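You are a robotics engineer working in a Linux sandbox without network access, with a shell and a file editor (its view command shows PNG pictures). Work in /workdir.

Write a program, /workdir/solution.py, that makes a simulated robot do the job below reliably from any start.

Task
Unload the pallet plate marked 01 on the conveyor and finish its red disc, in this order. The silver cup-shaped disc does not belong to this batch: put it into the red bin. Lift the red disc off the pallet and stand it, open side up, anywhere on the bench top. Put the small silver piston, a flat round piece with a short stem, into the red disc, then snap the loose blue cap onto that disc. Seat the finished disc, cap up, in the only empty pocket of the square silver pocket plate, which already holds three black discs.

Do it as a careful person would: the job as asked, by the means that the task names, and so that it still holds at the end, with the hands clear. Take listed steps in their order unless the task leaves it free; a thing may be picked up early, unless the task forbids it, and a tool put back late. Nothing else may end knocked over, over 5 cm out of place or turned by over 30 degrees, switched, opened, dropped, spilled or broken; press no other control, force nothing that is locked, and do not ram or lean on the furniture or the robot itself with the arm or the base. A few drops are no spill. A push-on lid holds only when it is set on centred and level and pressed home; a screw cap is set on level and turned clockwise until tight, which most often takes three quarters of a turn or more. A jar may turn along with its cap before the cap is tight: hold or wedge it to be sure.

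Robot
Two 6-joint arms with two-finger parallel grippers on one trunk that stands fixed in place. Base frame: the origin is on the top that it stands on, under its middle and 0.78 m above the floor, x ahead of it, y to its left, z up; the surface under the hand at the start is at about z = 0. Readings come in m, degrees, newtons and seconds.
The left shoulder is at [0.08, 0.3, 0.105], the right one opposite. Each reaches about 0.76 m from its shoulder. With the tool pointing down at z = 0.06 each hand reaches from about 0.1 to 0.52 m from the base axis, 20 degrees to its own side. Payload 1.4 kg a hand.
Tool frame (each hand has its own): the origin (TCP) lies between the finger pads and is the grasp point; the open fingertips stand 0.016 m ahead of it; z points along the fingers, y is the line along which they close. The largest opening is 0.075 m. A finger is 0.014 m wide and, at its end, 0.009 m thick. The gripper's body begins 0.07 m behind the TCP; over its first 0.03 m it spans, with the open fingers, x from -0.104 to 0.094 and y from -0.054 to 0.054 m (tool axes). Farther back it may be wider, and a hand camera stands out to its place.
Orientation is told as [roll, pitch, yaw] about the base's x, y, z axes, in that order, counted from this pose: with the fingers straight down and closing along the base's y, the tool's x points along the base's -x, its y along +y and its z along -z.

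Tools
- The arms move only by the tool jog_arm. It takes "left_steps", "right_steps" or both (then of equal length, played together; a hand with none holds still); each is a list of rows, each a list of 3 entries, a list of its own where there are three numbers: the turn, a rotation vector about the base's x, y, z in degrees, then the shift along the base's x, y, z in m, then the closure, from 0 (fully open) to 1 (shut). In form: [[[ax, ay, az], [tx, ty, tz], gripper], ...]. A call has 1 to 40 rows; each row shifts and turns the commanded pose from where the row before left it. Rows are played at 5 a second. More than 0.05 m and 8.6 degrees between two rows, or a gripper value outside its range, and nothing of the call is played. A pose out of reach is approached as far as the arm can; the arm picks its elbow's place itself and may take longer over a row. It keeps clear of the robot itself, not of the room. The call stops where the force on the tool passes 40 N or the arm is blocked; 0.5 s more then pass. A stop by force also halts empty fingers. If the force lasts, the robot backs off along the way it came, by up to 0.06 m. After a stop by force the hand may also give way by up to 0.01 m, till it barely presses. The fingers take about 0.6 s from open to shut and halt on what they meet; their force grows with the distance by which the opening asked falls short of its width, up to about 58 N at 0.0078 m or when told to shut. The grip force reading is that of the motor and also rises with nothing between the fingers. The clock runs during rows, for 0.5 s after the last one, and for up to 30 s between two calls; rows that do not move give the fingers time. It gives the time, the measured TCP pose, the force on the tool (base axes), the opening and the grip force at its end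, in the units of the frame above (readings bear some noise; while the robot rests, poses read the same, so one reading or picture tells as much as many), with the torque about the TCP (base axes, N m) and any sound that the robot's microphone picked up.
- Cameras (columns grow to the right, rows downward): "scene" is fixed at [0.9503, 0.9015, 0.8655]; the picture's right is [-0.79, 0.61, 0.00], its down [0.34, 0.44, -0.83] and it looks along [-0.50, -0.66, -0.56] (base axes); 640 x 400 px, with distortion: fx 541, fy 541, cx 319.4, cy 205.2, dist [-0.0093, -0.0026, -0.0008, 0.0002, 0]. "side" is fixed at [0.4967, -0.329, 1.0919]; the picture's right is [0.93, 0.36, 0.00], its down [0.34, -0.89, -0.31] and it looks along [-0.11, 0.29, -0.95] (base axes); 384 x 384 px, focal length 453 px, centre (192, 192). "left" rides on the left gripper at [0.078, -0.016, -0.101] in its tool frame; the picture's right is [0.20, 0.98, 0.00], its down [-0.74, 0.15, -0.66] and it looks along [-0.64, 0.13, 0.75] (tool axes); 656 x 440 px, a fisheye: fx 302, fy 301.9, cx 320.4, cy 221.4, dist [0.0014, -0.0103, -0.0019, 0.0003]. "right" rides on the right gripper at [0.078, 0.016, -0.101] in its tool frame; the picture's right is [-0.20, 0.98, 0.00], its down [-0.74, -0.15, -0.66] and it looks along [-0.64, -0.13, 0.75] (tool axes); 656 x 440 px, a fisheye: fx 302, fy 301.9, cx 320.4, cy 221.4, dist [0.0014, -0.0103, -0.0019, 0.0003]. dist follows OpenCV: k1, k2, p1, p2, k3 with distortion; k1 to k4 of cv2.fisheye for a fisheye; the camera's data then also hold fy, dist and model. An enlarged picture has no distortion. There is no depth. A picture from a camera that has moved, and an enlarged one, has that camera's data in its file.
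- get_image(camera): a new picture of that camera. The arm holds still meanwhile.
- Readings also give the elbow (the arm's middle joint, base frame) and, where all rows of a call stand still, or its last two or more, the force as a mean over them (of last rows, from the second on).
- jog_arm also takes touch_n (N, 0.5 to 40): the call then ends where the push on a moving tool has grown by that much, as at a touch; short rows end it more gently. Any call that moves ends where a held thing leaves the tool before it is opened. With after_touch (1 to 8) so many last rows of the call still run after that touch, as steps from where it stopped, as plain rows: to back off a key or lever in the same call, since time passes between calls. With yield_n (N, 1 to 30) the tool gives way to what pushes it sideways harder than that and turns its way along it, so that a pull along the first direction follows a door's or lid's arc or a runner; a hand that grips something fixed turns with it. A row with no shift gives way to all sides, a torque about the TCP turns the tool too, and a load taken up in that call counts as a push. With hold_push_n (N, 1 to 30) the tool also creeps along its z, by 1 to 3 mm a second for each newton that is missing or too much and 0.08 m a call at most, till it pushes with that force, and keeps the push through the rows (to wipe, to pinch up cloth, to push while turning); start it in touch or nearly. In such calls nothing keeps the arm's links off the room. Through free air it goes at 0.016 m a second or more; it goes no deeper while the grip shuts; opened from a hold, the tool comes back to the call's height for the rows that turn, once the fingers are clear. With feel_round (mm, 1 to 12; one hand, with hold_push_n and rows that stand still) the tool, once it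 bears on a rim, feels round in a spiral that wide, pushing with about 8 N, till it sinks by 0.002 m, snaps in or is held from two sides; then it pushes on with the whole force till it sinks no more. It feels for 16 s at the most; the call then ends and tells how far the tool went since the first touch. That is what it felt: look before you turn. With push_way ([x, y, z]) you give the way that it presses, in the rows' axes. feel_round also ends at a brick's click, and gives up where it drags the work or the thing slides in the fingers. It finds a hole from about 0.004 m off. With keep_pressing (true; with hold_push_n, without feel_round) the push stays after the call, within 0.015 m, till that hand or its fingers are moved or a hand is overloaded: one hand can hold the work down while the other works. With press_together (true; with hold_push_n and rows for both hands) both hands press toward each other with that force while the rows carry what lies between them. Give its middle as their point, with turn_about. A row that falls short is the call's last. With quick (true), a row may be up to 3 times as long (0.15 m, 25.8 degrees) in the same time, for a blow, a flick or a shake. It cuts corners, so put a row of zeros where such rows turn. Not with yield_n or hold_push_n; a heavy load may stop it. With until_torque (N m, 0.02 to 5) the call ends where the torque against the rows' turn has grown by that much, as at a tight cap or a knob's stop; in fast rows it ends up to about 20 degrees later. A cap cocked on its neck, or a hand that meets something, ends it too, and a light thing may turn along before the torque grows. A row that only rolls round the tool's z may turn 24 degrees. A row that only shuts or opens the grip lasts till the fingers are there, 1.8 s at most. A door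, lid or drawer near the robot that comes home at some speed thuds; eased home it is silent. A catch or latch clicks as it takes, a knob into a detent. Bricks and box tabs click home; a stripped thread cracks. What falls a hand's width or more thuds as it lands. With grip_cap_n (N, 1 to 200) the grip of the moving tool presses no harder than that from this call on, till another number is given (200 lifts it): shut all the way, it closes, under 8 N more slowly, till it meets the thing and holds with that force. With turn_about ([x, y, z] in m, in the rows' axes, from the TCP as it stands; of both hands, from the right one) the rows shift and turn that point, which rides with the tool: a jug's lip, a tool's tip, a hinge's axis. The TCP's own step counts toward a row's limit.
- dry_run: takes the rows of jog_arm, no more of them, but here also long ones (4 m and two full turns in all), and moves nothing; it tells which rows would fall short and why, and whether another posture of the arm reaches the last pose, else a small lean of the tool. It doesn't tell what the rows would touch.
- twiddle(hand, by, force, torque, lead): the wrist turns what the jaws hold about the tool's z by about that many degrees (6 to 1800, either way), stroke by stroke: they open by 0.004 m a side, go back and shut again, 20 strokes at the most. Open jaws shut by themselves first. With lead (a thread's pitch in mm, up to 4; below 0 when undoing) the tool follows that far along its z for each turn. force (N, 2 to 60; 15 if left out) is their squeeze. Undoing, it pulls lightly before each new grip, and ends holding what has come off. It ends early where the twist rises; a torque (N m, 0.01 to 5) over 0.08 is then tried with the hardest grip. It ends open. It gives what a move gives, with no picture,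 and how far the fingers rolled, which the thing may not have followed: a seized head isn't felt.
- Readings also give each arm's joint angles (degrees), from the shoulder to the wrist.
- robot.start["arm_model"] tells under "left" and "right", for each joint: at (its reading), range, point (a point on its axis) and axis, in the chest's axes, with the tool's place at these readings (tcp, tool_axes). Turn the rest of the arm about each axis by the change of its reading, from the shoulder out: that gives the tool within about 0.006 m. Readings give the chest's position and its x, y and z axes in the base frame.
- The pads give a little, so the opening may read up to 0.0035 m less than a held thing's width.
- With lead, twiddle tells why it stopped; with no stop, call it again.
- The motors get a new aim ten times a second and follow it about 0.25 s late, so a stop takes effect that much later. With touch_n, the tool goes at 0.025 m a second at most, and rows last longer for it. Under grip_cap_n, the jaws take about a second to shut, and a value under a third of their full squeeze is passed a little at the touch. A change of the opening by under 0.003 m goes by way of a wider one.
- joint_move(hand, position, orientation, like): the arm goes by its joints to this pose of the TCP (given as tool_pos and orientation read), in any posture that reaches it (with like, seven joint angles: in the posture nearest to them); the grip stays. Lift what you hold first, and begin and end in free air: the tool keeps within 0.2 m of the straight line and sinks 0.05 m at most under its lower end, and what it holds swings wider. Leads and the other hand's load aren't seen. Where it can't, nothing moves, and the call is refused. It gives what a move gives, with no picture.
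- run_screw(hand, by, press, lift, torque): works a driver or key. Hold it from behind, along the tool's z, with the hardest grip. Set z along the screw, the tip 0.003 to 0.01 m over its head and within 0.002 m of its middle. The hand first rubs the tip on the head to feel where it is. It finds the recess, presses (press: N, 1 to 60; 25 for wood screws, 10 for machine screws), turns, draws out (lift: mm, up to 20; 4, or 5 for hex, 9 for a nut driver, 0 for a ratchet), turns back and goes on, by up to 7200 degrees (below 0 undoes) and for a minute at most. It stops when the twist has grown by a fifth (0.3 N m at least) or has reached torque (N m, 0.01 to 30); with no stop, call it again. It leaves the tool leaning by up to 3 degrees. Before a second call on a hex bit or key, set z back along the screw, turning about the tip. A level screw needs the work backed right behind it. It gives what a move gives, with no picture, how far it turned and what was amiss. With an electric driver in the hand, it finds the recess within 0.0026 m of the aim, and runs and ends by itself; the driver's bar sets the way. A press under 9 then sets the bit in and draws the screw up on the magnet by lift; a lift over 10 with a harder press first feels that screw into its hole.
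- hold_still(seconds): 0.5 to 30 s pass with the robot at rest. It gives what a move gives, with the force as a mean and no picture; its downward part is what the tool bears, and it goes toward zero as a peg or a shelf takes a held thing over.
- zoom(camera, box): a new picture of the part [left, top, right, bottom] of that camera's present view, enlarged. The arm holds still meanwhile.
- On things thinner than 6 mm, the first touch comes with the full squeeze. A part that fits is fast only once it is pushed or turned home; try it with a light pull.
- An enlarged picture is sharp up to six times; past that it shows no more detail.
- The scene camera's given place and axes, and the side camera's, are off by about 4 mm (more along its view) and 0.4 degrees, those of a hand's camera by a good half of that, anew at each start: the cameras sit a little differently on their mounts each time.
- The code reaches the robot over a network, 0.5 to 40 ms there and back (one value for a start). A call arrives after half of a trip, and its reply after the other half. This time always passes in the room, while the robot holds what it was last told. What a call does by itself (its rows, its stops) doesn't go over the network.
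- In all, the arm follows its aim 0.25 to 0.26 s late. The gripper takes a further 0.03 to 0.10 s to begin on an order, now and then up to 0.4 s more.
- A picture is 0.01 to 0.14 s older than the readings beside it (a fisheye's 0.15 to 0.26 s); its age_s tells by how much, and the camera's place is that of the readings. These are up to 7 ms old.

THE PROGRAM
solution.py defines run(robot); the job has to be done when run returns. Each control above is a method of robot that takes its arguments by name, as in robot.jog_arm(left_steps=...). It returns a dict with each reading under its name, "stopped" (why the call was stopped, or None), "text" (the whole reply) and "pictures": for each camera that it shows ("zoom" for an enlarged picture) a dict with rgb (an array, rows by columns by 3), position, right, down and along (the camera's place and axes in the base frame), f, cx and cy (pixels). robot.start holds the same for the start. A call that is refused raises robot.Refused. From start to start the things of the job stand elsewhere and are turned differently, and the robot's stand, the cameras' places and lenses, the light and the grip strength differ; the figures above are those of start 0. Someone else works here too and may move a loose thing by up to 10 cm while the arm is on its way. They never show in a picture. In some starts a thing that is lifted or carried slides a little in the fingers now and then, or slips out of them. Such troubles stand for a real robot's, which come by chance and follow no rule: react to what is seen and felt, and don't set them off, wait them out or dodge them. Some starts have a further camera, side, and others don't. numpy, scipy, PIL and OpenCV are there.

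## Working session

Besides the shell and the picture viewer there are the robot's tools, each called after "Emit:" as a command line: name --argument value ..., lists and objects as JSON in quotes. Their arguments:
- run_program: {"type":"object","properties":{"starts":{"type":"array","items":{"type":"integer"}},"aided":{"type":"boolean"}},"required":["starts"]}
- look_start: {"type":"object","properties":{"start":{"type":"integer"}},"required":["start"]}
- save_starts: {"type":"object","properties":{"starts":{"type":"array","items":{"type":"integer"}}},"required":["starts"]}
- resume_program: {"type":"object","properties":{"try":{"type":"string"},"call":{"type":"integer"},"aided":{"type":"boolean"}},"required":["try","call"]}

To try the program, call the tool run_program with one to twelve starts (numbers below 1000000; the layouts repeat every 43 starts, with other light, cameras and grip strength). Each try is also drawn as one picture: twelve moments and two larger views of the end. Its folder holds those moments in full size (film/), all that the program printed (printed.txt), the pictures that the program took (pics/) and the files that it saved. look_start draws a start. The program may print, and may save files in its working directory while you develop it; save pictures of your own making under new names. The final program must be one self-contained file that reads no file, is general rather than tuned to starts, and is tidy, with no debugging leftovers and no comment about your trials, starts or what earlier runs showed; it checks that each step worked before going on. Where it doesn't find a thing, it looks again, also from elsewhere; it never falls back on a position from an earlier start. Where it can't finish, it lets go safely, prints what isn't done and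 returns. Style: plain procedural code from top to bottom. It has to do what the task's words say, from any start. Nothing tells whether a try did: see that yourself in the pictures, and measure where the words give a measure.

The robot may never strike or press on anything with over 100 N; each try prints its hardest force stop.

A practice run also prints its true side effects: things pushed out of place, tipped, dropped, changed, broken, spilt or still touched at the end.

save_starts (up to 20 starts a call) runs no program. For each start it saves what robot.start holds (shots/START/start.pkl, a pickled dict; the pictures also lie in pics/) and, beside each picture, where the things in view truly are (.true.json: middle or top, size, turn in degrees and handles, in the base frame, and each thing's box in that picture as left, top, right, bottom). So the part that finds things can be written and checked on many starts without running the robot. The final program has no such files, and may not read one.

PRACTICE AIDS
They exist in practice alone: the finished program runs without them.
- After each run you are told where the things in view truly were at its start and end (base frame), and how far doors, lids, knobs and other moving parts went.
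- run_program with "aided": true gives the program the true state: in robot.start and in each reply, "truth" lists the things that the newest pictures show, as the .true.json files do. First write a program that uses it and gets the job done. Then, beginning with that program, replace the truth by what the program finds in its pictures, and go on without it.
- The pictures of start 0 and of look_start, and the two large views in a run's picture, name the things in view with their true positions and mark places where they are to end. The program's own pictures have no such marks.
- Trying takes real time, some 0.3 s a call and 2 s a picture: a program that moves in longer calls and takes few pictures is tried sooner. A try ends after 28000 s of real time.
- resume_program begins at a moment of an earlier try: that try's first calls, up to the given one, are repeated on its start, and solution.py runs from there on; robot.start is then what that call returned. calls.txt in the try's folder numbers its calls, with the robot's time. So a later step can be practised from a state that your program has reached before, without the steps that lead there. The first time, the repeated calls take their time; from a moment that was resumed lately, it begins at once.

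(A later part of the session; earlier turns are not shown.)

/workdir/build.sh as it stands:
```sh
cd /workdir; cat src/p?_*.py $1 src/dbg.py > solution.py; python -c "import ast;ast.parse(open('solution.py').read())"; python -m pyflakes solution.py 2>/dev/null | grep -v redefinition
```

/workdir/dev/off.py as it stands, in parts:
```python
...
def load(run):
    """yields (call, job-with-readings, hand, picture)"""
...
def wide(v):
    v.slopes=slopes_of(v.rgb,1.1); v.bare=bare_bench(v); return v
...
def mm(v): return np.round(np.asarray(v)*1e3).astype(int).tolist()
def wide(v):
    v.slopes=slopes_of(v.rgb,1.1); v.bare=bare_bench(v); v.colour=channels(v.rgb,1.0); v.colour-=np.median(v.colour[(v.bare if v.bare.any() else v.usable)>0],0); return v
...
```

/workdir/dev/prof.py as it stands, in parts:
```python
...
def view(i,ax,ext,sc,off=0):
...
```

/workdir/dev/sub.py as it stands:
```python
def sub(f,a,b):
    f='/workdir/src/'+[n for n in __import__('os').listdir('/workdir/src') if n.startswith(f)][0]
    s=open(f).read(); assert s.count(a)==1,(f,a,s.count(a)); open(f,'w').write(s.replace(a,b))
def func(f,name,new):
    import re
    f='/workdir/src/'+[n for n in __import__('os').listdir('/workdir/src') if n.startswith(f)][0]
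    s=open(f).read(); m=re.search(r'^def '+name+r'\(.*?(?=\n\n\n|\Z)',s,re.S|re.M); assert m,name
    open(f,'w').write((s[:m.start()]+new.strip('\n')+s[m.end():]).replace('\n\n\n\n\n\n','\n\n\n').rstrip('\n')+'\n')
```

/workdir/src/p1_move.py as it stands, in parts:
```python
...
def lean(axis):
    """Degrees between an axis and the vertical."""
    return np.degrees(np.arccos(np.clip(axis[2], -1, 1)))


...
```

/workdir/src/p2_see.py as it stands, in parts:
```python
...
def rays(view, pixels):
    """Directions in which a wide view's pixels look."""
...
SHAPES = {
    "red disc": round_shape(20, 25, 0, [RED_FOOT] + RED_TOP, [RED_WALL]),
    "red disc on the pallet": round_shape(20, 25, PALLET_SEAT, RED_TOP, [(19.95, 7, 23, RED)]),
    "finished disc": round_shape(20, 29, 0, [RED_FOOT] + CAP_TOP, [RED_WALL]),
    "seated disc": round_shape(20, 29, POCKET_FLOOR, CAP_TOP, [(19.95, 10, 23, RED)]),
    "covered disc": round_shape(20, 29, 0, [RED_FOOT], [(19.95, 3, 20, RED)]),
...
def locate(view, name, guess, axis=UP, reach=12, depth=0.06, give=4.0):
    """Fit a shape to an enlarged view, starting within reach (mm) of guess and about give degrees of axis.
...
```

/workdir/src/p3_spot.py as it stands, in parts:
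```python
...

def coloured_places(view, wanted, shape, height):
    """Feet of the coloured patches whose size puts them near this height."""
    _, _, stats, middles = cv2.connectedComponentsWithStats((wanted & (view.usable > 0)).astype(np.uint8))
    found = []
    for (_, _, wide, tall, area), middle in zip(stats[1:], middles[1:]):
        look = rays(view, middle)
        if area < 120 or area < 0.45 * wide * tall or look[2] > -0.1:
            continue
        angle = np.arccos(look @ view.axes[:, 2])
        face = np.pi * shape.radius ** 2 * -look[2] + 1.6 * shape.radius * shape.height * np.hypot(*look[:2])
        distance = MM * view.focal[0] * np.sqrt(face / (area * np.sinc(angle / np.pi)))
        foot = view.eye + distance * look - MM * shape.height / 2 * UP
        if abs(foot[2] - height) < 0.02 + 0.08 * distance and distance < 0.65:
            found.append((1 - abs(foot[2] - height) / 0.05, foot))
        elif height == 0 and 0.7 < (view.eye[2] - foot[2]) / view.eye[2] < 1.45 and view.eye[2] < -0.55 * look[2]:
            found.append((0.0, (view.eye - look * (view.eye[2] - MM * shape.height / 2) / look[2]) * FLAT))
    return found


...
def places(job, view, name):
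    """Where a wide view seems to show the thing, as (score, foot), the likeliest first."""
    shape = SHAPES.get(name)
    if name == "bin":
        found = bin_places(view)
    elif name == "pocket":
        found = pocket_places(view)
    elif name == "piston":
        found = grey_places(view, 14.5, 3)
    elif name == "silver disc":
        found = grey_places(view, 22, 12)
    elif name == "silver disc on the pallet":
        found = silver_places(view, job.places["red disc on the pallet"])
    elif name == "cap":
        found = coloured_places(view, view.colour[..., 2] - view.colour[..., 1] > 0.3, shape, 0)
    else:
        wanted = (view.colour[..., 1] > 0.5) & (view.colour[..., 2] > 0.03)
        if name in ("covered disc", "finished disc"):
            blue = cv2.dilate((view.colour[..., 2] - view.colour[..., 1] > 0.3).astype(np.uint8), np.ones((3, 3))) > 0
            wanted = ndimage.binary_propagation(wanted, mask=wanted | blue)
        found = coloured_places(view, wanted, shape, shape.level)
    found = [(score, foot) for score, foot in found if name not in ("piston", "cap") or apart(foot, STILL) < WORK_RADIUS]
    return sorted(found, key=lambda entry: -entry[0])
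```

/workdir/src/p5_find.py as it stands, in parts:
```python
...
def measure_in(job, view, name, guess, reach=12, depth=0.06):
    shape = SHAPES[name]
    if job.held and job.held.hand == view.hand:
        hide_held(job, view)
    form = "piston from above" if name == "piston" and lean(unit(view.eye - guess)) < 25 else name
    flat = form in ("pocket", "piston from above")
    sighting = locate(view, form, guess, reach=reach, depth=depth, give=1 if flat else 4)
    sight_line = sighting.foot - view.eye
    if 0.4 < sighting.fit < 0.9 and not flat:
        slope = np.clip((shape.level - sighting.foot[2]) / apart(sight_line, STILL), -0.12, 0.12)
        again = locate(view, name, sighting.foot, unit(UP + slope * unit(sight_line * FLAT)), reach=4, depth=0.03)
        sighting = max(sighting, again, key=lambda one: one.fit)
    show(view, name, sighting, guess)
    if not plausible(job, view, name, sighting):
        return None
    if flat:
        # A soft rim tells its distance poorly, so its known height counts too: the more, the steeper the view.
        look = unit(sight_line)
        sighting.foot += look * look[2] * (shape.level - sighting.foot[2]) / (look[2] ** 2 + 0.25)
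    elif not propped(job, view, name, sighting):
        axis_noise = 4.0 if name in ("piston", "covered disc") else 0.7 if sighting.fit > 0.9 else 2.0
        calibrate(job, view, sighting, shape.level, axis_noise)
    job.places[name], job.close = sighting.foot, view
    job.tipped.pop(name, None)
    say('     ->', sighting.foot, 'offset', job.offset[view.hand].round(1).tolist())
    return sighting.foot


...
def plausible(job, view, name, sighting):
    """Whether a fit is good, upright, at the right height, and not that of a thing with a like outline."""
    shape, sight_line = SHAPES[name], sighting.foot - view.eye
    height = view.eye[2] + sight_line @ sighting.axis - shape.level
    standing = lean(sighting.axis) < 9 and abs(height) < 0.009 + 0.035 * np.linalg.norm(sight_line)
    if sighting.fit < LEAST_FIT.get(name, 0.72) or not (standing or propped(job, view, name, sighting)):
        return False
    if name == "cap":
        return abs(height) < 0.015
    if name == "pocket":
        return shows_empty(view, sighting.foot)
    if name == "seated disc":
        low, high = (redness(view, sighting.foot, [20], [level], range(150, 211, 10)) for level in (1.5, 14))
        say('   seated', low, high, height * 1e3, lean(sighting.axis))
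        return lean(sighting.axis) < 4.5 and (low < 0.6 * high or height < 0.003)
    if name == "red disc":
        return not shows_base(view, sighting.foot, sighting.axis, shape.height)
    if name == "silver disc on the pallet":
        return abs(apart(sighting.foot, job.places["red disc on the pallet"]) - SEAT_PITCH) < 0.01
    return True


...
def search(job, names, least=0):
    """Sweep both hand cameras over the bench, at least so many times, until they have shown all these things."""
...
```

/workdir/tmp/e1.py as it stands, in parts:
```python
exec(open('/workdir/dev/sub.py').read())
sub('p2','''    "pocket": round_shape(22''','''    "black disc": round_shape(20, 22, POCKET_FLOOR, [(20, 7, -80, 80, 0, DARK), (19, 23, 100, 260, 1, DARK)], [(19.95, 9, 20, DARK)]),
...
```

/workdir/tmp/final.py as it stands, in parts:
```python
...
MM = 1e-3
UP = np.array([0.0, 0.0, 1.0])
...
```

```bash
cd /workdir; python dev/sum.py 050 | cut -c1-900; grep -v "^[0-9]* *->" runs/050_start110/out.txt | cut -c1-190 | head -60
```

```text
050_start110 12:DISCARD 97:risk1.0 112:risk1.1 127:risk1.6 142:risk1.8 157:risk1.8 172:risk2.3 188:risk2.3 192:DISCARD 214:reach 219:reach 236:reach 249:DISCARD 267:reach 272:reach 289:reach 298:DISCARD 316:reach 321:reach 340:reach 349:DISCARD 367:reach 372:reach 393:reach 402:DISCARD 420:reach 425:reach 442:reach | 455 calls 2045s
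050_start111 12:DISCARD 37:risk0.8 44:STAND down 70:INSERT tip4 tip4 tip5 tip3 tip5 down 198:INSERT tip6 tip6 267:SNAP cap5.9F pressT 313:SEAT pk[2.2,1.1,1.4]4.5 | 350 calls 930s
050_start112 13:DISCARD 36:thud 39:LOST-silver 39:DISCARD blk 69:STAND down 92:INSERT tip5 tip6 tip5 tip5 tip5 down 210:INSERT tip5 tip5 tip5 tip5 304:reach tip5 down 326:INSERT tip7 372:SNAP cap6.9F pressT 426:SEAT 453:LOST-finished 453:SEAT 727:SEAT 745:reach 750:reach 771:turn 789:reach down pk[-0.7,1.4,4.0]4.5 | 839 calls 2610s
050_start114 10:DISCARD 43:STAND 58:thud 59:LOST-red 59:STAND 68:INSERT tip7 118:SNAP cap5.3F pressT 159:SEAT pk[2.2,-1.4,2.5]3.755 | 197 calls 687s
050_start115 12:DISCARD 44:STAND down 69:INSERT tip8 121:SNAP cap6.0F centre pressT 184:SEAT pk[1.4,-0.7,3.3]4.277 | 228 calls 783s
050_start116 11:DISCARD 43:STAND down 66:INSERT tip8 117:SNAP cap5.7T 160:SEAT pk[-0.3,-1.0,2.3]4.274 | 198 calls 675s
050_start118 11:DISCARD 36:risk1.0 43:STAND down 67:INSERT 74:risk1.0 down tip7 155:SNAP cap4.9F pressT 199:SEAT pk[-4.6,-0.5,5.4]4.5 | 241 calls 772s
050_start119 10:DISCARD 30:thud 32:LOST-silver 32:DISCARD 56:reach 63:risk3.4 69:risk3.1 74:BUMP-silver 76:DISCARD 77:risk4.1 81:risk4.3 88:BUMP-silver 90:DISCARD 91:risk4.4 95:risk4.3 108:risk0.9 111:risk1.7 118:STAND down 144:INSERT tip8 189:SNAP cap5.7F pressT 232:SEAT pk[-2.0,-0.7,2.7]4.437 | 272 calls 960s
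050_start120 13:DISCARD 51:STAND down 75:INSERT tip7 121:SNAP blk 125:risk1.0 cap4.7F pressT 174:SEAT pk[-0.1,0.2,6.1]4.482 | 210 calls 726s
050_start121 15:DISCARD 45:STAND down 68:INSERT tip9 118:SNAP cap5.3F pressT 167:SEAT pk[0.1,-0.2,3.2]4.152 | 203 calls 665s
050_start122 12:DISCARD 36:risk0.8 45:STAND down 70:INSERT 77:risk1.0 down down tip6 173:SNAP cap5.5F centre pressT 233:SEAT pk[-1.6,-2.0,2.8]4.5 | 276 calls 862s
050_start123 12:DISCARD 37:risk0.9 44:STAND down 72:INSERT tip8 118:SNAP blk cap3.9F pressT 163:SEAT pk[2.6,2.5,0.4]4.5 | 202 calls 711s
2 confirm left red disc on the pallet None [(0.86, [588.0, 83.0, 142.0])]
3    fit l red disc on the pallet 0.648 [634.4, 70.2, 130.4] ax [0.7, -1.2] d [46.0, -12.4, -11.7] err [70, 9, -19] 0
3 confirm left bin None [(0.93, [353.0, -182.0, 0.0])]
3    among 0.467
3 confirm left pocket None [(0.69, [464.0, 104.0, 8.0])]
4    fit l pocket 1.0 [467.9, 105.8, 8.1] ax [0.4, -3.5] d [4.0, 2.2, 0.1] err [5, 33, 0] None
4    empty [-0.12, -0.0, 0.01]
4 confirm left cap None [(0.24, [513.0, 110.0, 38.0])]
5    fit l cap 0.974 [537.8, 106.0, 23.9] ax [0.4, -3.2] d [24.4, -4.2, -14.0] err [9, 33, -3] 0
5 confirm left piston None [(0.79, [312.0, 264.0, 0.0]), (0.56, [541.0, -36.0, 0.0]), (0.54, [432.0, 124.0, 0.0])]
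6    fit l piston 0.83 [303.7, 261.6, 7.6] ax [2.1, -3.1] d [-8.1, -2.1, 7.6] err [3, 28, 8] 0
7 confirm right red disc on the pallet None []
7 confirm right cap None []
9 confirm left red disc on the pallet None [(0.44, [591.0, 54.0, 121.0])]
10    fit l red disc on the pallet 0.932 [570.5, 65.7, 128.2] ax [2.6, -0.9] d [-20.0, 11.6, 6.9] err [6, 5, -21] 0
10 confirm left cap None [(0.56, [398.0, -157.0, -22.0]), (0.17, [521.0, 84.0, 41.0])]
11    fit l cap 0.844 [381.6, -121.7, 1.8] ax [-0.1, 1.1] d [-16.8, 35.2, 23.7] err [16, -2, 2] 0
12 ===== discard_silver_disc
14 plan left 45 [0] 0.294 0.114 
16 confirm left red disc on the pallet [580.0, 61.4, 148.8] [(0.97, [573.0, 58.0, 150.0])]
17    fit l red disc on the pallet 0.989 [573.5, 57.9, 149.7] ax [0.3, 0.7] d [0.3, 0.4, -0.1] err [9, -3, 1] 0
18 plan left 45 [0] 0.294 0.114 
18 confirm left silver disc on the pallet None [(0.54, [576.0, -70.0, 149.0]), (0.36, [679.0, -11.0, 149.0]), (0.3, [701.0, 72.0, 149.0])]
19    fit l silver disc on the pallet 0.91 [571.4, -65.0, 152.2] ax [0.1, 0.2] d [-4.5, 5.2, 3.1] err [7, 0, 3] 0
21 plan right 45 [0] 0.293 0.113 
23 confirm right red disc on the pallet [573.9, 57.8, 149.1] []
24    fit r red disc on the pallet 0.364 [539.8, 48.8, 179.2] ax [1.6, 3.6] d [-34.1, -9.0, 30.1] err [-24, -12, 30] 0
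24 confirm right silver disc on the pallet [571.5, -64.8, 149.9] []
25    fit r silver disc on the pallet 0.313 [561.6, -54.4, 161.8] ax [-6.5, 2.2] d [-9.9, 10.4, 11.9] err [-2, 11, 13] 0
27 confirm left silver disc on the pallet None [(0.41, [541.0, 179.0, 149.0]), (0.4, [701.0, 70.0, 149.0]), (0.38, [474.0, 131.0, 149.0])]
28    fit l silver disc on the pallet 0.396 [536.7, 172.3, 151.6] ax [-1.2, 2.2] d [-3.9, -7.1, 2.5] err [-27, 111, 3] 0
29    fit l silver disc on the pallet 0.59 [658.6, 80.8, 157.0] ax [1.8, 0.2] d [-42.7, 11.0, 7.9] err [95, 20, 8] 0
30 confirm right silver disc on the pallet None []
32 confirm left silver disc on the pallet None [(0.44, [572.0, -70.0, 149.0]), (0.34, [463.0, -1.0, 149.0]), (0.32, [460.0, 107.0, 149.0])]
33    fit l silver disc on the pallet 0.828 [571.3, -66.1, 146.0] ax [-0.4, 0.2] d [-0.6, 4.0, -3.1] err [7, -1, -3] 0
36 plan right 45 [-30] 0.416 0.236 
38 confirm right red disc on the pallet [573.9, 57.8, 149.1] []
39    fit r red disc on the pallet 0.352 [548.8, 55.0, 174.3] ax [1.6, 5.0] d [-25.1, -2.8, 25.2] err [-15, -6, 25] 0
39 confirm right silver disc on the pallet [571.1, -67.7, 148.0] [(0.27, [551.0, -64.0, 149.0])]
40    fit r silver disc on the pallet 0.358 [544.4, -63.1, 151.2] ax [2.4, 1.0] d [-6.3, 0.9, 2.1] err [-20, 2, 2] 0
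41    fit r silver disc on the pallet 0.291 [566.0, -52.8, 159.6] ax [-4.6, -1.0] d [-5.1, 14.9, 11.6] err [2, 12, 11] 0
43 confirm left silver disc on the pallet None [(0.41, [536.0, 176.0, 149.0]), (0.41, [690.0, 106.0, 149.0]), (0.4, [465.0, 125.0, 149.0])]
44    fit l silver disc on the pallet 0.485 [500.8, 171.1, 160.4] ax [4.3, -1.3] d [-34.8, -4.7, 11.3] err [-63, 110, 11] 0
45    fit l silver disc on the pallet 0.313 [746.3, 101.9, 147.1] ax [-1.3, -1.1] d [56.0, -4.1, -2.0] err [182, 41, -2] 0
46 confirm right silver disc on the pallet None []
48 confirm left silver disc on the pallet None [(0.47, [568.0, -68.0, 149.0]), (0.35, [466.0, -4.0, 149.0]), (0.33, [694.0, 14.0, 149.0])]
49    fit l silver disc on the pallet 0.806 [570.9, -68.3, 148.0] ax [-0.4, 0.4] d [3.0, -0.2, -1.1] err [7, -3, -1] 0
52 plan right 45 [30] 0.42 0.24 
54 confirm right red disc on the pallet [573.9, 57.8, 149.1] []
55    fit r red disc on the pallet 0.375 [546.7, 55.8, 174.0] ax [3.3, 3.8] d [-27.2, -2.1, 24.8] err [-17, -5, 25] 0
55 confirm right silver disc on the pallet [571.0, -68.4, 148.6] []
56    fit r silver disc on the pallet 0.299 [544.9, -62.7, 170.9] ax [0.1, -2.2] d [-26.1, 5.8, 22.3] err [-19, 2, 22] 0
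58 confirm left silver disc on the pallet None [(0.41, [537.0, 176.0, 149.0]), (0.41, [693.0, 105.0, 149.0]), (0.39, [473.0, 133.0, 149.0])]
59    fit l silver disc on the pallet 0.448 [504.5, 171.1, 160.0] ax [4.1, -0.7] d [-32.9, -5.3, 10.9] err [-60, 110, 11] 0
60    fit l silver disc on the pallet 0.388 [730.1, 104.0, 150.4] ax [-0.7, -0.8] d [37.2, -0.9, 1.2] err [166, 43, 1] 0
61 confirm right silver disc on the pallet None []
63 confirm left silver disc on the pallet None [(0.47, [570.0, -68.0, 149.0]), (0.34, [466.0, -4.0, 149.0]), (0.33, [694.0, 27.0, 149.0])]
64    fit l silver disc on the pallet 0.821 [572.2, -65.6, 148.7] ax [-0.4, 0.3] d [2.2, 2.5, -0.4] err [8, -1, 0] 0
67 plan right 55 [45] 0.775 0.535 
69 confirm right red disc on the pallet [573.9, 57.8, 149.1] []
```

```bash
cd /workdir; cat dev/ov.py | head -30; ls runs/050_start110/pics | head -30; cat dev/off.py
```

```text
# overlay of a run's pictures: python dev/ov.py RUN [first last] [cols] [scale]
import sys
exec(open('/workdir/dev/off.py').read())
run=sys.argv[1]; run=run if '/' in run else sorted(glob.glob('/workdir/runs/'+run+'*'))[0]
sel=sys.argv[2] if len(sys.argv)>2 else '0-9999'
want=set()
for p in sel.split(','):
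    a=p.split('-'); want|=set(range(int(a[0]),int(a[-1])+1))
cols=int(sys.argv[3]) if len(sys.argv)>3 else 4; sc=float(sys.argv[4]) if len(sys.argv)>4 else .5
L,EX=pickle.load(open(run+'/log.pkl','rb'))
files=[f for f in sorted(glob.glob(run+'/pics/*.png')) if not os.path.basename(f).startswith('000_')]
ims=[];i=0
for n,(name,k,r) in enumerate(L):
    if name in('get_image','zoom'):
        f=files[i]; i+=1
        if n not in want: continue
        im=cv2.imread(f); txt=f'{n} {k["camera"]}'
        for c,tag,e in EX:
            if c==n and tag=='fit':
                for p in e['px']: cv2.circle(im,(int(p[0]*8),int(p[1]*8)),10,(0,255,0),-1,cv2.LINE_AA,3)
                txt+=f' {e["label"][:12]} {e["fit"]:.2f}'
        if k['camera'] in HANDS: im=np.ascontiguousarray(im[::-1,::-1])
        cv2.putText(im,txt,(5,24),0,.8,(0,0,0),4); cv2.putText(im,txt,(5,24),0,.8,(0,255,255),2)
        ims.append(im)
tile(ims,cols,'a.png',sc); print(len(ims))
000_left.json
000_left.png
000_right.json
000_right.png
000_scene.json
000_scene.png
000_side.json
000_side.png
002_left.json
002_left.png
003_zoom.json
003_zoom.png
004_zoom.json
004_zoom.png
005_zoom.json
005_zoom.png
007_zoom.json
007_zoom.png
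008_right.json
008_right.png
010_left.json
010_left.png
011_zoom.json
011_zoom.png
012_zoom.json
012_zoom.png
013_right.json
013_right.png
019_left.json
019_left.png
import pickle,glob,json,os,time,sys
for _f in sorted(glob.glob('/workdir/src/p*.py')): exec(compile(open(_f).read(),_f,'exec'))
def say(*a): pass
def keep(*a,**k): pass
def truth(s):
    T={}
    for f in glob.glob(f'/workdir/shots/{s%43}/pics/*.true.json'):
        for t in json.load(open(f))['things']:
            p=np.array(t.get('centre',t.get('top'))); n=t['name']
            if n=='piston': T['piston']=p*FLAT
            if 'second pocket' in n: T['pocket']=p; T['cap']=p*FLAT+[-.097,-.193,0]
            if n=='rejects bin': T['bin']=p*FLAT; T['binyaw']=t['yaw']
            if n=='disc' and p[2]>.1: T.setdefault('d',[]).append(p*FLAT+.149*UP)
    d=sorted(T.pop('d'),key=lambda p:p[1]); T['silver']=d[0]; T['red']=d[-1]
    return T
def load(run):
    """yields (call, job-with-readings, hand, picture)"""
    L=pickle.load(open(run+'/log.pkl','rb')); L,EX=L if isinstance(L,tuple) else (L,[]); files=sorted(glob.glob(run+'/pics/*.png')); st=dict(L[0][2]); st['pictures']=dict(st['pictures'])
    if 'arm_model' not in st: st=pickle.load(open(f"/workdir/shots/{int(run.split('start')[1])%43}/start.pkl",'rb'))
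    else:
        for c in HANDS: st['pictures'][c]=dict(st['pictures'][c],rgb=cv2.imread(run+f'/pics/000_{c}.png')[:,:,::-1])
    job=new_job(SimpleNamespace(start=st)); files=[f for f in files if not os.path.basename(f).startswith('000_')]; out=[]; i=0
    for n,(name,k,r) in enumerate(L):
        if n==0: continue
        job.readings.update({a:b for a,b in r.items() if a.startswith(('left','right'))})
        if name in('get_image','zoom'):
            f=files[i]; i+=1
            if k['camera'] in HANDS:
                pic=dict(list(r['pictures'].values())[0],rgb=cv2.imread(f)[:,:,::-1].copy())
                v=make_view(job,k['camera'],pic); v.call=n; v.file=f; v.truth=r.get('truth'); out.append(v)
    return job,out,L,EX
def wide(v):
    v.slopes=slopes_of(v.rgb,1.1); v.bare=bare_bench(v); return v
def tile(ims,cols,out,sc=1):
    ims=[cv2.resize(i,None,fx=sc,fy=sc,interpolation=cv2.INTER_AREA) if sc!=1 else i for i in ims]
    H=max(i.shape[0] for i in ims);W=max(i.shape[1] for i in ims)
    ims=[cv2.copyMakeBorder(i,0,H-i.shape[0],0,W-i.shape[1],0) for i in ims]
    while len(ims)%cols: ims.append(np.zeros_like(ims[0]))
    cv2.imwrite('/workdir/tmp/'+out,np.vstack([np.hstack(ims[i:i+cols]) for i in range(0,len(ims),cols)]))
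def mm(v): return np.round(np.asarray(v)*1e3).astype(int).tolist()
def wide(v):
    v.slopes=slopes_of(v.rgb,1.1); v.bare=bare_bench(v); v.colour=channels(v.rgb,1.0); v.colour-=np.median(v.colour[(v.bare if v.bare.any() else v.usable)>0],0); return v
def show(*a,**k): pass
def tru(*a): pass
```

```bash
cd /workdir; python dev/ov.py 050_start110 2,7,16,17,23,24,25,38,39 3 0.6
```

```text
9
```

View /workdir/tmp/a.png

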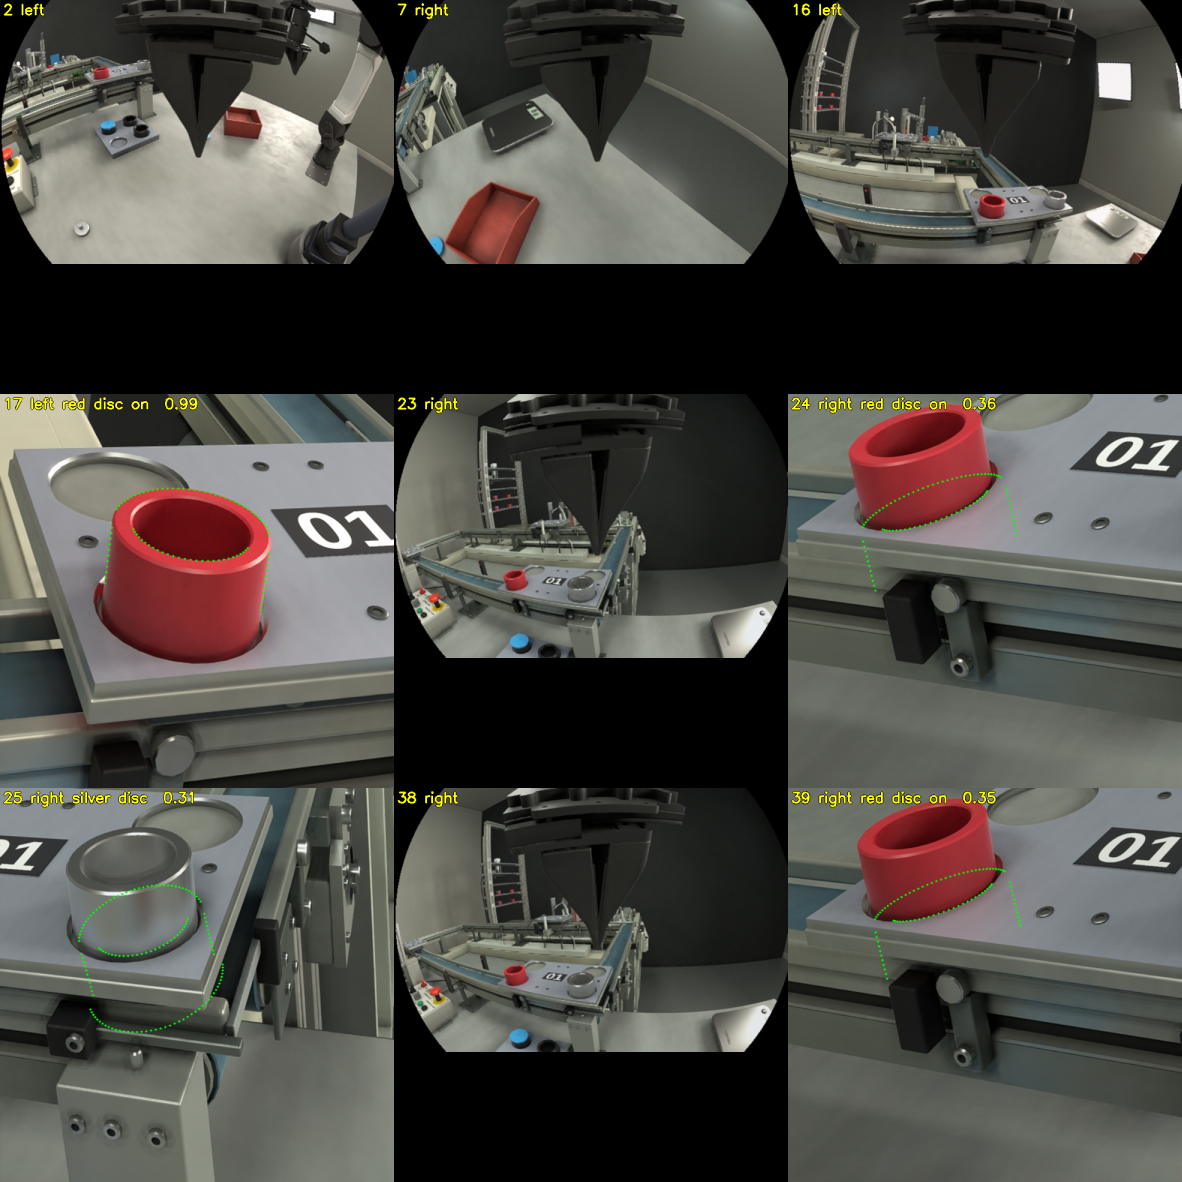

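```bash
cd /workdir; cat > tmp/t.py <<'EOF'
exec(open('dev/off.py').read())
job,V,L,EX=load('runs/050_start110')
for v in V:
    if v.call in (23,38):
        wide(v)
        wanted=(v.colour[...,1]>.5)&(v.colour[...,2]>.03); shape=SHAPES['red disc on the pallet']
        _,_,stats,mid=cv2.connectedComponentsWithStats((wanted&(v.usable>0)).astype(np.uint8))
        for (_,_,w,t,area),m in zip(stats[1:],mid[1:]):
            if area<120: continue
            look=rays(v,m); angle=np.arccos(look@v.axes[:,2])
            face=np.pi*400*-look[2]+1.6*20*25*np.hypot(*look[:2]); d=MM*v.focal[0]*np.sqrt(face/(area*np.sinc(angle/np.pi)))
            print(v.call,area,w,t,look.round(2),round(d,3),mm(v.eye+d*look-.0125*UP),'eye',mm(v.eye))
            g=v.eye+d*look-.0125*UP
    if v.call in (24,39):
        for give in (4,8):
            s=locate(v,'red disc on the pallet',g,reach=14,depth=.15,give=give); print('  ',s.fit,mm(s.foot),lean(s.axis),np.degrees(s.axis[:2]))
EOF
python tmp/t.py; python - <<'EOF'
import glob,re,numpy as np
O={'l':[],'r':[]}
for f in glob.glob('/workdir/runs/0[45]*/out.txt'):
    T=open(f).read().split('\n'); last={}
    for a,b in zip(T,T[1:]):
        m=re.search(r'fit (\w) ',a); n=re.search(r'offset (\[.*\])',b)
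        if m and n: last[m.group(1)]=eval(n.group(1))
    for k,v in last.items(): O[k].append(v)
for k in O:
    o=np.array(O[k]); p=o[:,1]+o[:,3]+o[:,4]; print(k,len(o),o.std(0).round(1),'pitch sum',np.percentile(p,[0,2,10,50,90,98,100]).round(1), 'j5',np.percentile(o[:,5],[0,2,98,100]).round(1))
EOF
```

```text
23 1076 41 35 [ 0.67  0.67 -0.33] 0.322 [553, 64, 194] eye [338, -151, 312]
   0.6590909090909091 [565, 76, 188] 1.7780272835060154 [-0.90747677 -1.52867664]
   0.6590909090909091 [564, 76, 188] 1.787244727138326 [-0.95004791 -1.51347837]
38 1076 40 35 [ 0.66  0.68 -0.33] 0.322 [554, 63, 194] eye [341, -155, 312]
   0.6590909090909091 [565, 76, 188] 1.6824399601308226 [-0.92438468 -1.40545498]
   0.6704545454545454 [565, 76, 188] 1.6729195956557366 [-0.98076562 -1.35497733]
l 71 [0.  0.4 0.  0.6 1.9 1.4 1.3] pitch sum [-5.3 -4.8 -3.3 -1.2  2.3  4.5  4.9] j5 [-3.4 -2.5  3.6  4.1]
r 68 [0.  0.4 0.  0.7 1.9 1.3 1.9] pitch sum [-6.1 -3.5 -2.   0.8  2.8  3.8  5.8] j5 [-2.8 -2.7  2.6  3.5]
```

```bash
cd /workdir; cat > tmp/e.py <<'EOF'
exec(open('/workdir/dev/sub.py').read())
sub('p3','''def coloured_places(view, wanted, shape, height):
    """Feet of the coloured patches whose size puts them near this height."""''','''def coloured_places(view, wanted, shape, height, slack):
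    """Feet of the coloured patches whose size puts them near this height, give or take the angle slack."""''')
sub('p3','0.02 + 0.08 * distance and','0.02 + slack * distance and')
sub('p3','''    shape = SHAPES.get(name)
''','''    shape, slack = SHAPES.get(name), 0.08 if job.calibrations[view.hand] else 0.2
''')
sub('p3','> 0.3, shape, 0)','> 0.3, shape, 0, slack)')
sub('p3','wanted, shape, shape.level)','wanted, shape, shape.level, slack)')
sub('p5','-0.12, 0.12)','-0.18, 0.18)')
sub('p5','''    standing = lean(sighting.axis) < 9 and abs(height) < 0.009 + 0.035 * np.linalg.norm(sight_line)
''','''    upright = lean(sighting.axis) < (9 if job.calibrations[view.hand] else 13)
    standing = upright and abs(height) < 0.009 + 0.035 * np.linalg.norm(sight_line)
''')
EOF
python tmp/e.py; sh build.sh; sed -n '/^92 =====/,/^210 =====/p' runs/050_start112/out.txt | grep -v "^[0-9]* *->" | cut -c1-200 | head -50;  sed -n '/^326 =====/,/^372 =====/p' runs/050_start112/out.txt | grep -v "^[0-9]* *->" | cut -c1-200 | tail -14
```

```text
92 ===== insert_piston
94 plan right 35 [-15, 0] 0.419 0.23 
96 confirm right piston [282.4, 98.5, 0.6] [(0.73, [270.0, 126.0, 0.0])]
97    fit r piston 0.852 [265.7, 121.5, 3.5] ax [0.3, -0.2] d [-4.7, -4.1, 3.5] err [-12, 0, 3] 0
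99 plan right 15 [-15, 0] 0.212 0.143 
102    fit r piston 0.812 [264.5, 122.9, 4.0] ax [0.8, -0.6] d [-0.9, 1.4, 3.3] err [-13, 2, 4] 0
105       # stopped in row 4 (right hand): the force on the tool changed by as much as was asked; the commanded pose now lies on the row's line, as far along as the tool got
107 gripped piston 0.006 [0.8, -0.0, 17.2]
110 plan right 15 [0] 0.069 0.069 
112 confirm right red disc [212.8, 11.2, 0.1] [(0.98, [219.0, 15.0, -0.0])]
113    fit r red disc 0.977 [218.0, 15.4, 0.1] ax [-0.6, 0.0] d [-0.7, 0.1, 0.2] err [-8, 0, 0] 0
115    fit r held piston 0.875 [213.6, 16.1, 48.3] ax [-7.5, -18.2] d [-1.6, -0.1, -1.3] err [-11, 1, 4] 22
115    fit r red disc 0.992 [213.3, 13.2, -1.8] ax [0.1, 0.4] d [-2.8, -2.3, -1.7] err [-13, -2, -2] 0
115 line up [1.2, 2.4, 49.2] lean 20.558
128 levelled [-6.0, -12.2, -3.7] 0.0
129       # stopped in row 5 (right hand): the force on the tool changed by as much as was asked; the commanded pose now lies on the row's line, as far along as the tool got
129 tip_piston_in sunk 5.202
129    TRUE [('disc', [0.459, -0.231, 0.016], 0), ('disc', [0.219, 0.001, 0.012], 0), ('piston', [0.219, 0.001, 0.027], 2)]
132    fit r held piston 0.891 [206.7, 0.6, 49.2] ax [-8.6, -17.9] d [-0.1, -0.1, 0.0] err [-11, 3, 6] 22
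132    fit r red disc 1.0 [207.1, 0.9, 0.3] ax [0.0, -0.0] d [-0.3, -1.2, 0.6] err [-12, 0, 0] 0
132 line up [0.5, -0.2, 48.2] lean 20.346
146 levelled [-6.3, -13.0, -3.4] 0.0
147       # stopped in row 6 (right hand): the force on the tool changed by as much as was asked; the commanded pose now lies on the row's line, as far along as the tool got
147 tip_piston_in sunk 5.694
147    TRUE [('disc', [0.459, -0.231, 0.016], 0), ('disc', [0.212, -0.013, 0.012], 0), ('piston', [0.211, -0.014, 0.027], 2)]
150    fit r held piston 0.852 [199.1, -13.5, 47.8] ax [-8.0, -18.0] d [0.1, 0.3, -0.2] err [-11, 2, 6] 22
150    fit r red disc 0.992 [199.0, -13.6, -0.6] ax [0.0, 0.1] d [-0.3, -0.4, -0.6] err [-12, 0, -1] 0
150 line up [1.1, -0.3, 48.0] lean 20.253
162 levelled [-8.4, -14.0, -3.8] 0.617
163       # stopped in row 5 (right hand): the force on the tool changed by as much as was asked; the commanded pose now lies on the row's line, as far along as the tool got
163 tip_piston_in sunk 5.254
163    TRUE [('disc', [0.459, -0.231, 0.016], 0), ('disc', [0.202, -0.028, 0.012], 0), ('piston', [0.201, -0.028, 0.027], 2)]
166    fit r held piston 0.873 [189.1, -28.7, 49.6] ax [-8.8, -18.2] d [-0.1, -0.1, 0.1] err [-11, 3, 7] 22
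166    fit r red disc 0.992 [189.7, -27.1, 0.0] ax [-0.0, 0.0] d [-1.0, 0.1, 0.2] err [-12, 0, 0] 0
166 line up [0.4, -2.0, 49.2] lean 20.764
178 levelled [-6.7, -13.2, -3.9] 0.38
179       # stopped in row 5 (right hand): the force on the tool changed by as much as was asked; the commanded pose now lies on the row's line, as far along as the tool got
179 tip_piston_in sunk 5.239
179    TRUE [('disc', [0.459, -0.231, 0.016], 0), ('disc', [0.193, -0.041, 0.012], 0), ('piston', [0.193, -0.041, 0.027], 2)]
183    fit r held piston 0.891 [181.3, -42.0, 48.0] ax [-8.6, -18.8] d [-0.1, 0.2, -0.0] err [-11, 3, 7] 23
183    fit r red disc 1.0 [181.2, -40.9, 0.1] ax [-0.1, 0.0] d [-1.5, -0.1, 0.1] err [-12, 0, 0] 0
183 line up [1.1, -1.5, 47.4] lean 21.211
195 levelled [-6.4, -11.9, -4.7] 0.616
196       # stopped in row 5 (right hand): the force on the tool changed by as much as was asked; the commanded pose now lies on the row's line, as far along as the tool got
196 tip_piston_in sunk 5.134
196    TRUE [('disc', [0.459, -0.231, 0.016], 0), ('disc', [0.185, -0.053, 0.012], 0), ('piston', [0.185, -0.054, 0.027], 2)]
199 spot [172.0, -68.0, 0.0]
202 spot [304.0, -312.0, 0.0]
204    fit r held piston 0.982 [301.8, -311.1, 89.1] ax [0.6, -2.6] d [-0.9, 0.1, 1.0] err [-9, 7, -1] 4
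206       # stopped in row 16 (right hand): the force on the tool changed by as much as was asked; the commanded pose now lies on the row's line, as far along as the tool got
350    fit r red disc 0.985 [142.8, -123.5, -2.8] ax [0.4, 0.8] d [-0.9, -2.6, -3.5] err [-7, -4, -3] 0
350 line up [-1.2, -1.7, 56.7] lean 21.274
362 levelled [1.9, -15.2, -4.0] 0.29
363       # stopped in row 6 (right hand): the force on the tool changed by as much as was asked; the commanded pose now lies on the row's line, as far along as the tool got
363 tip_piston_in sunk 6.512
363    TRUE [('disc', [0.459, -0.231, 0.016], 0), ('disc', [0.151, -0.138, 0.012], 0), ('piston', [0.151, -0.138, 0.025], 1)]
365 opened 0.0
368 plan right 10 [0] 0.104 0.074 
370 confirm right red disc [145.3, -137.5, -0.6] [(0.21, [157.0, -117.0, -37.0])]
371    fit r red disc 0.977 [143.9, -133.8, 1.8] ax [-0.7, -1.0] d [-12.9, -16.8, 38.8] err [-7, 4, 2] 0
372 plan right 10 [0] 0.088 0.058 
372 inside 0.816 0.817 0.0
372    TRUE [('disc', [0.459, -0.231, 0.016], 0), ('disc', [0.151, -0.138, 0.013], 0), ('piston', [0.151, -0.138, 0.013], 0)]
372 ===== snap_cap
```

```bash
cd /workdir; sed -n '/^70 =====/,/^267 =====/p' runs/050_start111/out.txt | grep -E "gripped|held|line up|levelled|sunk|TRUE|plan|opened|inside" | cut -c1-200 | head -60
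```

```text
72 plan left 15 [0, 0] 0.198 0.12 
77 plan left 25 [0, 0] 0.23 0.092 
85 gripped piston 0.006 [6.0, 0.0, 23.9]
88 plan left 25 [0] 0.138 0.078 
93    fit l held piston 1.0 [236.5, -48.9, 50.3] ax [-9.6, 17.8] d [-0.9, 0.2, 3.7] err [5, 5, 5] 20
93 line up [-0.8, 1.3, 53.7] lean 21.301
107 levelled [-4.3, 11.7, -3.6] 1.265
110 tip_piston_in sunk 3.502
110    TRUE [('disc', [0.305, -0.354, 0.016], 0), ('disc', [0.23, -0.046, 0.012], 0), ('piston', [0.23, -0.045, 0.026], 2)]
113    fit l held piston 0.966 [233.3, -39.7, 47.5] ax [-9.6, 18.2] d [-0.0, 0.3, 0.1] err [6, 2, 8] 20
113 line up [-2.5, 2.2, 46.7] lean 20.604
126 levelled [-5.7, 11.5, -4.1] 0.0
127 tip_piston_in sunk 4.394
127    TRUE [('disc', [0.305, -0.354, 0.016], 0), ('disc', [0.227, -0.035, 0.012], 0), ('piston', [0.226, -0.034, 0.026], 1)]
130    fit l held piston 1.0 [229.2, -29.0, 47.3] ax [-9.0, 16.7] d [0.5, -0.6, -0.5] err [6, 3, 5] 19
130 line up [-2.5, -0.3, 47.7] lean 19.255
147 levelled [-5.8, 11.9, -4.2] 0.0
148 tip_piston_in sunk 4.843
148    TRUE [('disc', [0.305, -0.354, 0.016], 0), ('disc', [0.222, -0.021, 0.012], 0), ('piston', [0.222, -0.021, 0.026], 1)]
151    fit l held piston 0.982 [224.7, -14.9, 48.0] ax [-9.2, 18.5] d [-0.2, 0.2, 0.2] err [6, 3, 6] 21
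151 line up [-2.4, 2.0, 50.4] lean 21.573
165 levelled [-6.5, 10.4, -3.4] 1.62
168 tip_piston_in sunk 3.436
168    TRUE [('disc', [0.305, -0.354, 0.016], 0), ('disc', [0.217, -0.011, 0.012], 0), ('piston', [0.217, -0.01, 0.026], 1)]
171    fit l held piston 1.0 [221.0, -6.2, 48.7] ax [-9.0, 17.2] d [0.3, -0.3, -0.3] err [7, 2, 7] 20
171 line up [-2.5, 0.3, 47.7] lean 19.457
183 levelled [-5.7, 11.8, -4.1] 0.0
184 tip_piston_in sunk 5.105
184    TRUE [('disc', [0.305, -0.354, 0.016], 0), ('disc', [0.213, 0.002, 0.012], 0), ('piston', [0.213, 0.002, 0.026], 1)]
192    fit l held piston 0.983 [291.4, 93.2, 83.4] ax [-0.3, -2.1] d [-0.6, 0.4, 0.5] err [3, 5, 0] 2
200 plan left 15 [0, -15] 0.174 0.062 
205 plan left 15 [0, -15] 0.174 0.063 
216 gripped piston 0.006 [3.4, 0.0, 24.9]
219 plan left 15 [-15] 0.112 0.112 
225    fit l held piston 1.0 [218.0, 8.3, 52.2] ax [-4.4, 19.4] d [-1.0, 0.9, 4.2] err [7, 2, 5] 20
225 line up [-1.7, 0.4, 53.8] lean 20.393
237 levelled [-2.8, 13.2, -4.6] 0.0
238 tip_piston_in sunk 5.646
238    TRUE [('disc', [0.305, -0.354, 0.016], 0), ('disc', [0.212, 0.017, 0.012], 0), ('piston', [0.212, 0.017, 0.026], 0)]
241    fit l held piston 1.0 [217.7, 21.1, 48.1] ax [-5.0, 19.5] d [-0.0, 0.0, -0.0] err [8, 2, 6] 21
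241 line up [-1.8, -0.1, 49.0] lean 20.52
257 levelled [-4.2, 12.7, -4.3] 0.0
258 tip_piston_in sunk 5.885
258    TRUE [('disc', [0.305, -0.354, 0.016], 0), ('disc', [0.209, 0.032, 0.012], 0), ('piston', [0.209, 0.032, 0.026], 0)]
260 opened 0.0
263 plan left 15 [0] 0.115 0.115 
267 plan left 10 [0] 0.097 0.067 
267 inside 1.071 0.745 0.247
267    TRUE [('disc', [0.305, -0.354, 0.016], 0), ('disc', [0.209, 0.034, 0.013], 0), ('piston', [0.209, 0.034, 0.013], 0)]
```

```bash
cd /workdir; python - <<'EOF'
import glob,re,numpy as np
R=[]
for f in sorted(glob.glob('/workdir/runs/0[345]*/out.txt')):
    if int(f.split('/')[-2][:3])<35: continue
    T=open(f).read().split('\n')
    for i,l in enumerate(T):
        if 'tip_piston_in sunk' in l and 'TRUE' in T[i+1]:
            tr=eval(T[i+1].split('TRUE')[1]); p=[t for t in tr if t[0]=='piston']
            if not p: continue
            p=p[0]; d=[t for t in tr if t[0]=='disc']
            if not d: continue
            d=min(d,key=lambda t:np.linalg.norm(np.subtract(t[1],p[1])))
            lev=[x for x in T[max(0,i-6):i] if 'levelled' in x]
            R.append((float(l.split()[-1]),p[1][2]*1e3,p[2],np.hypot(*np.subtract(p[1],d[1])[:2])*1e3,d[2],f.split('/')[-2],lev[-1].split('levelled')[1] if lev else ''))
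R.sort()
print(len(R))
for r in R:
    if r[0]<6.3 or r[1]>27.5 or r[2]>6: print('%.1f z%.0f tilt%d off%.1f dt%d %s %s'%r)
print(np.percentile([r[0]-(33-r[1]) for r in R],[0,5,25,50,75,95,100]).round(1))
EOF
```

```text
105
3.4 z33 tilt1 off2.2 dt0 045_start69  [-9.0, 9.9, -2.4] 1.904
3.4 z26 tilt1 off1.0 dt0 050_start111  [-6.5, 10.4, -3.4] 1.62
3.5 z26 tilt2 off1.0 dt0 050_start111  [-4.3, 11.7, -3.6] 1.265
3.6 z33 tilt1 off3.6 dt0 045_start69  [-9.1, 9.0, -2.8] 1.93
4.4 z26 tilt1 off1.4 dt0 050_start111  [-5.7, 11.5, -4.1] 0.0
4.6 z27 tilt3 off1.0 dt0 050_start112  [-5.5, -13.2, -3.6] 0.391
4.8 z26 tilt1 off0.0 dt0 050_start111  [-5.8, 11.9, -4.2] 0.0
4.9 z27 tilt3 off0.0 dt0 050_start112  [-6.0, -13.7, -3.9] 0.527
5.0 z27 tilt3 off1.0 dt0 050_start112  [-6.7, -12.4, -3.8] 0.122
5.1 z26 tilt1 off0.0 dt0 050_start111  [-5.7, 11.8, -4.1] 0.0
5.1 z27 tilt2 off1.0 dt0 050_start112  [-6.4, -11.9, -4.7] 0.616
5.2 z26 tilt1 off0.0 dt0 046_start75  [-8.0, 11.1, -4.5] 0.0
5.2 z27 tilt2 off0.0 dt0 050_start112  [-6.0, -12.2, -3.7] 0.0
5.2 z27 tilt2 off0.0 dt0 050_start112  [-6.7, -13.2, -3.9] 0.38
5.2 z27 tilt3 off1.0 dt0 050_start112  [-4.2, -9.6, -3.4] 0.0
5.3 z27 tilt2 off1.0 dt0 050_start112  [-8.4, -14.0, -3.8] 0.617
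5.4 z27 tilt3 off1.0 dt0 050_start112  [-6.7, -14.0, -3.6] 0.101
5.4 z27 tilt1 off1.0 dt0 048_start84  [-8.1, 10.3, -3.9] 0.0
5.6 z26 tilt0 off0.0 dt0 050_start111  [-2.8, 13.2, -4.6] 0.0
5.7 z27 tilt2 off1.4 dt0 048_start84  [-9.6, 10.7, -4.0] 0.0
5.7 z27 tilt2 off1.4 dt0 050_start112  [-6.3, -13.0, -3.4] 0.0
5.9 z26 tilt0 off0.0 dt0 050_start111  [-4.2, 12.7, -4.3] 0.0
6.1 z26 tilt2 off0.0 dt0 050_start122  [-7.3, -10.6, -4.0] 0.0
6.2 z27 tilt2 off0.0 dt0 048_start84  [-9.3, 11.7, -3.7] 0.0
7.2 z28 tilt2 off1.0 dt0 046_start78  [-6.4, -11.6, -4.1] 0.873
7.8 z28 tilt2 off0.0 dt0 046_start76  [-8.7, 11.3, -3.5] 0.0
[-3.6 -1.8 -0.5  0.4  1.2  2.3  3.6]
```

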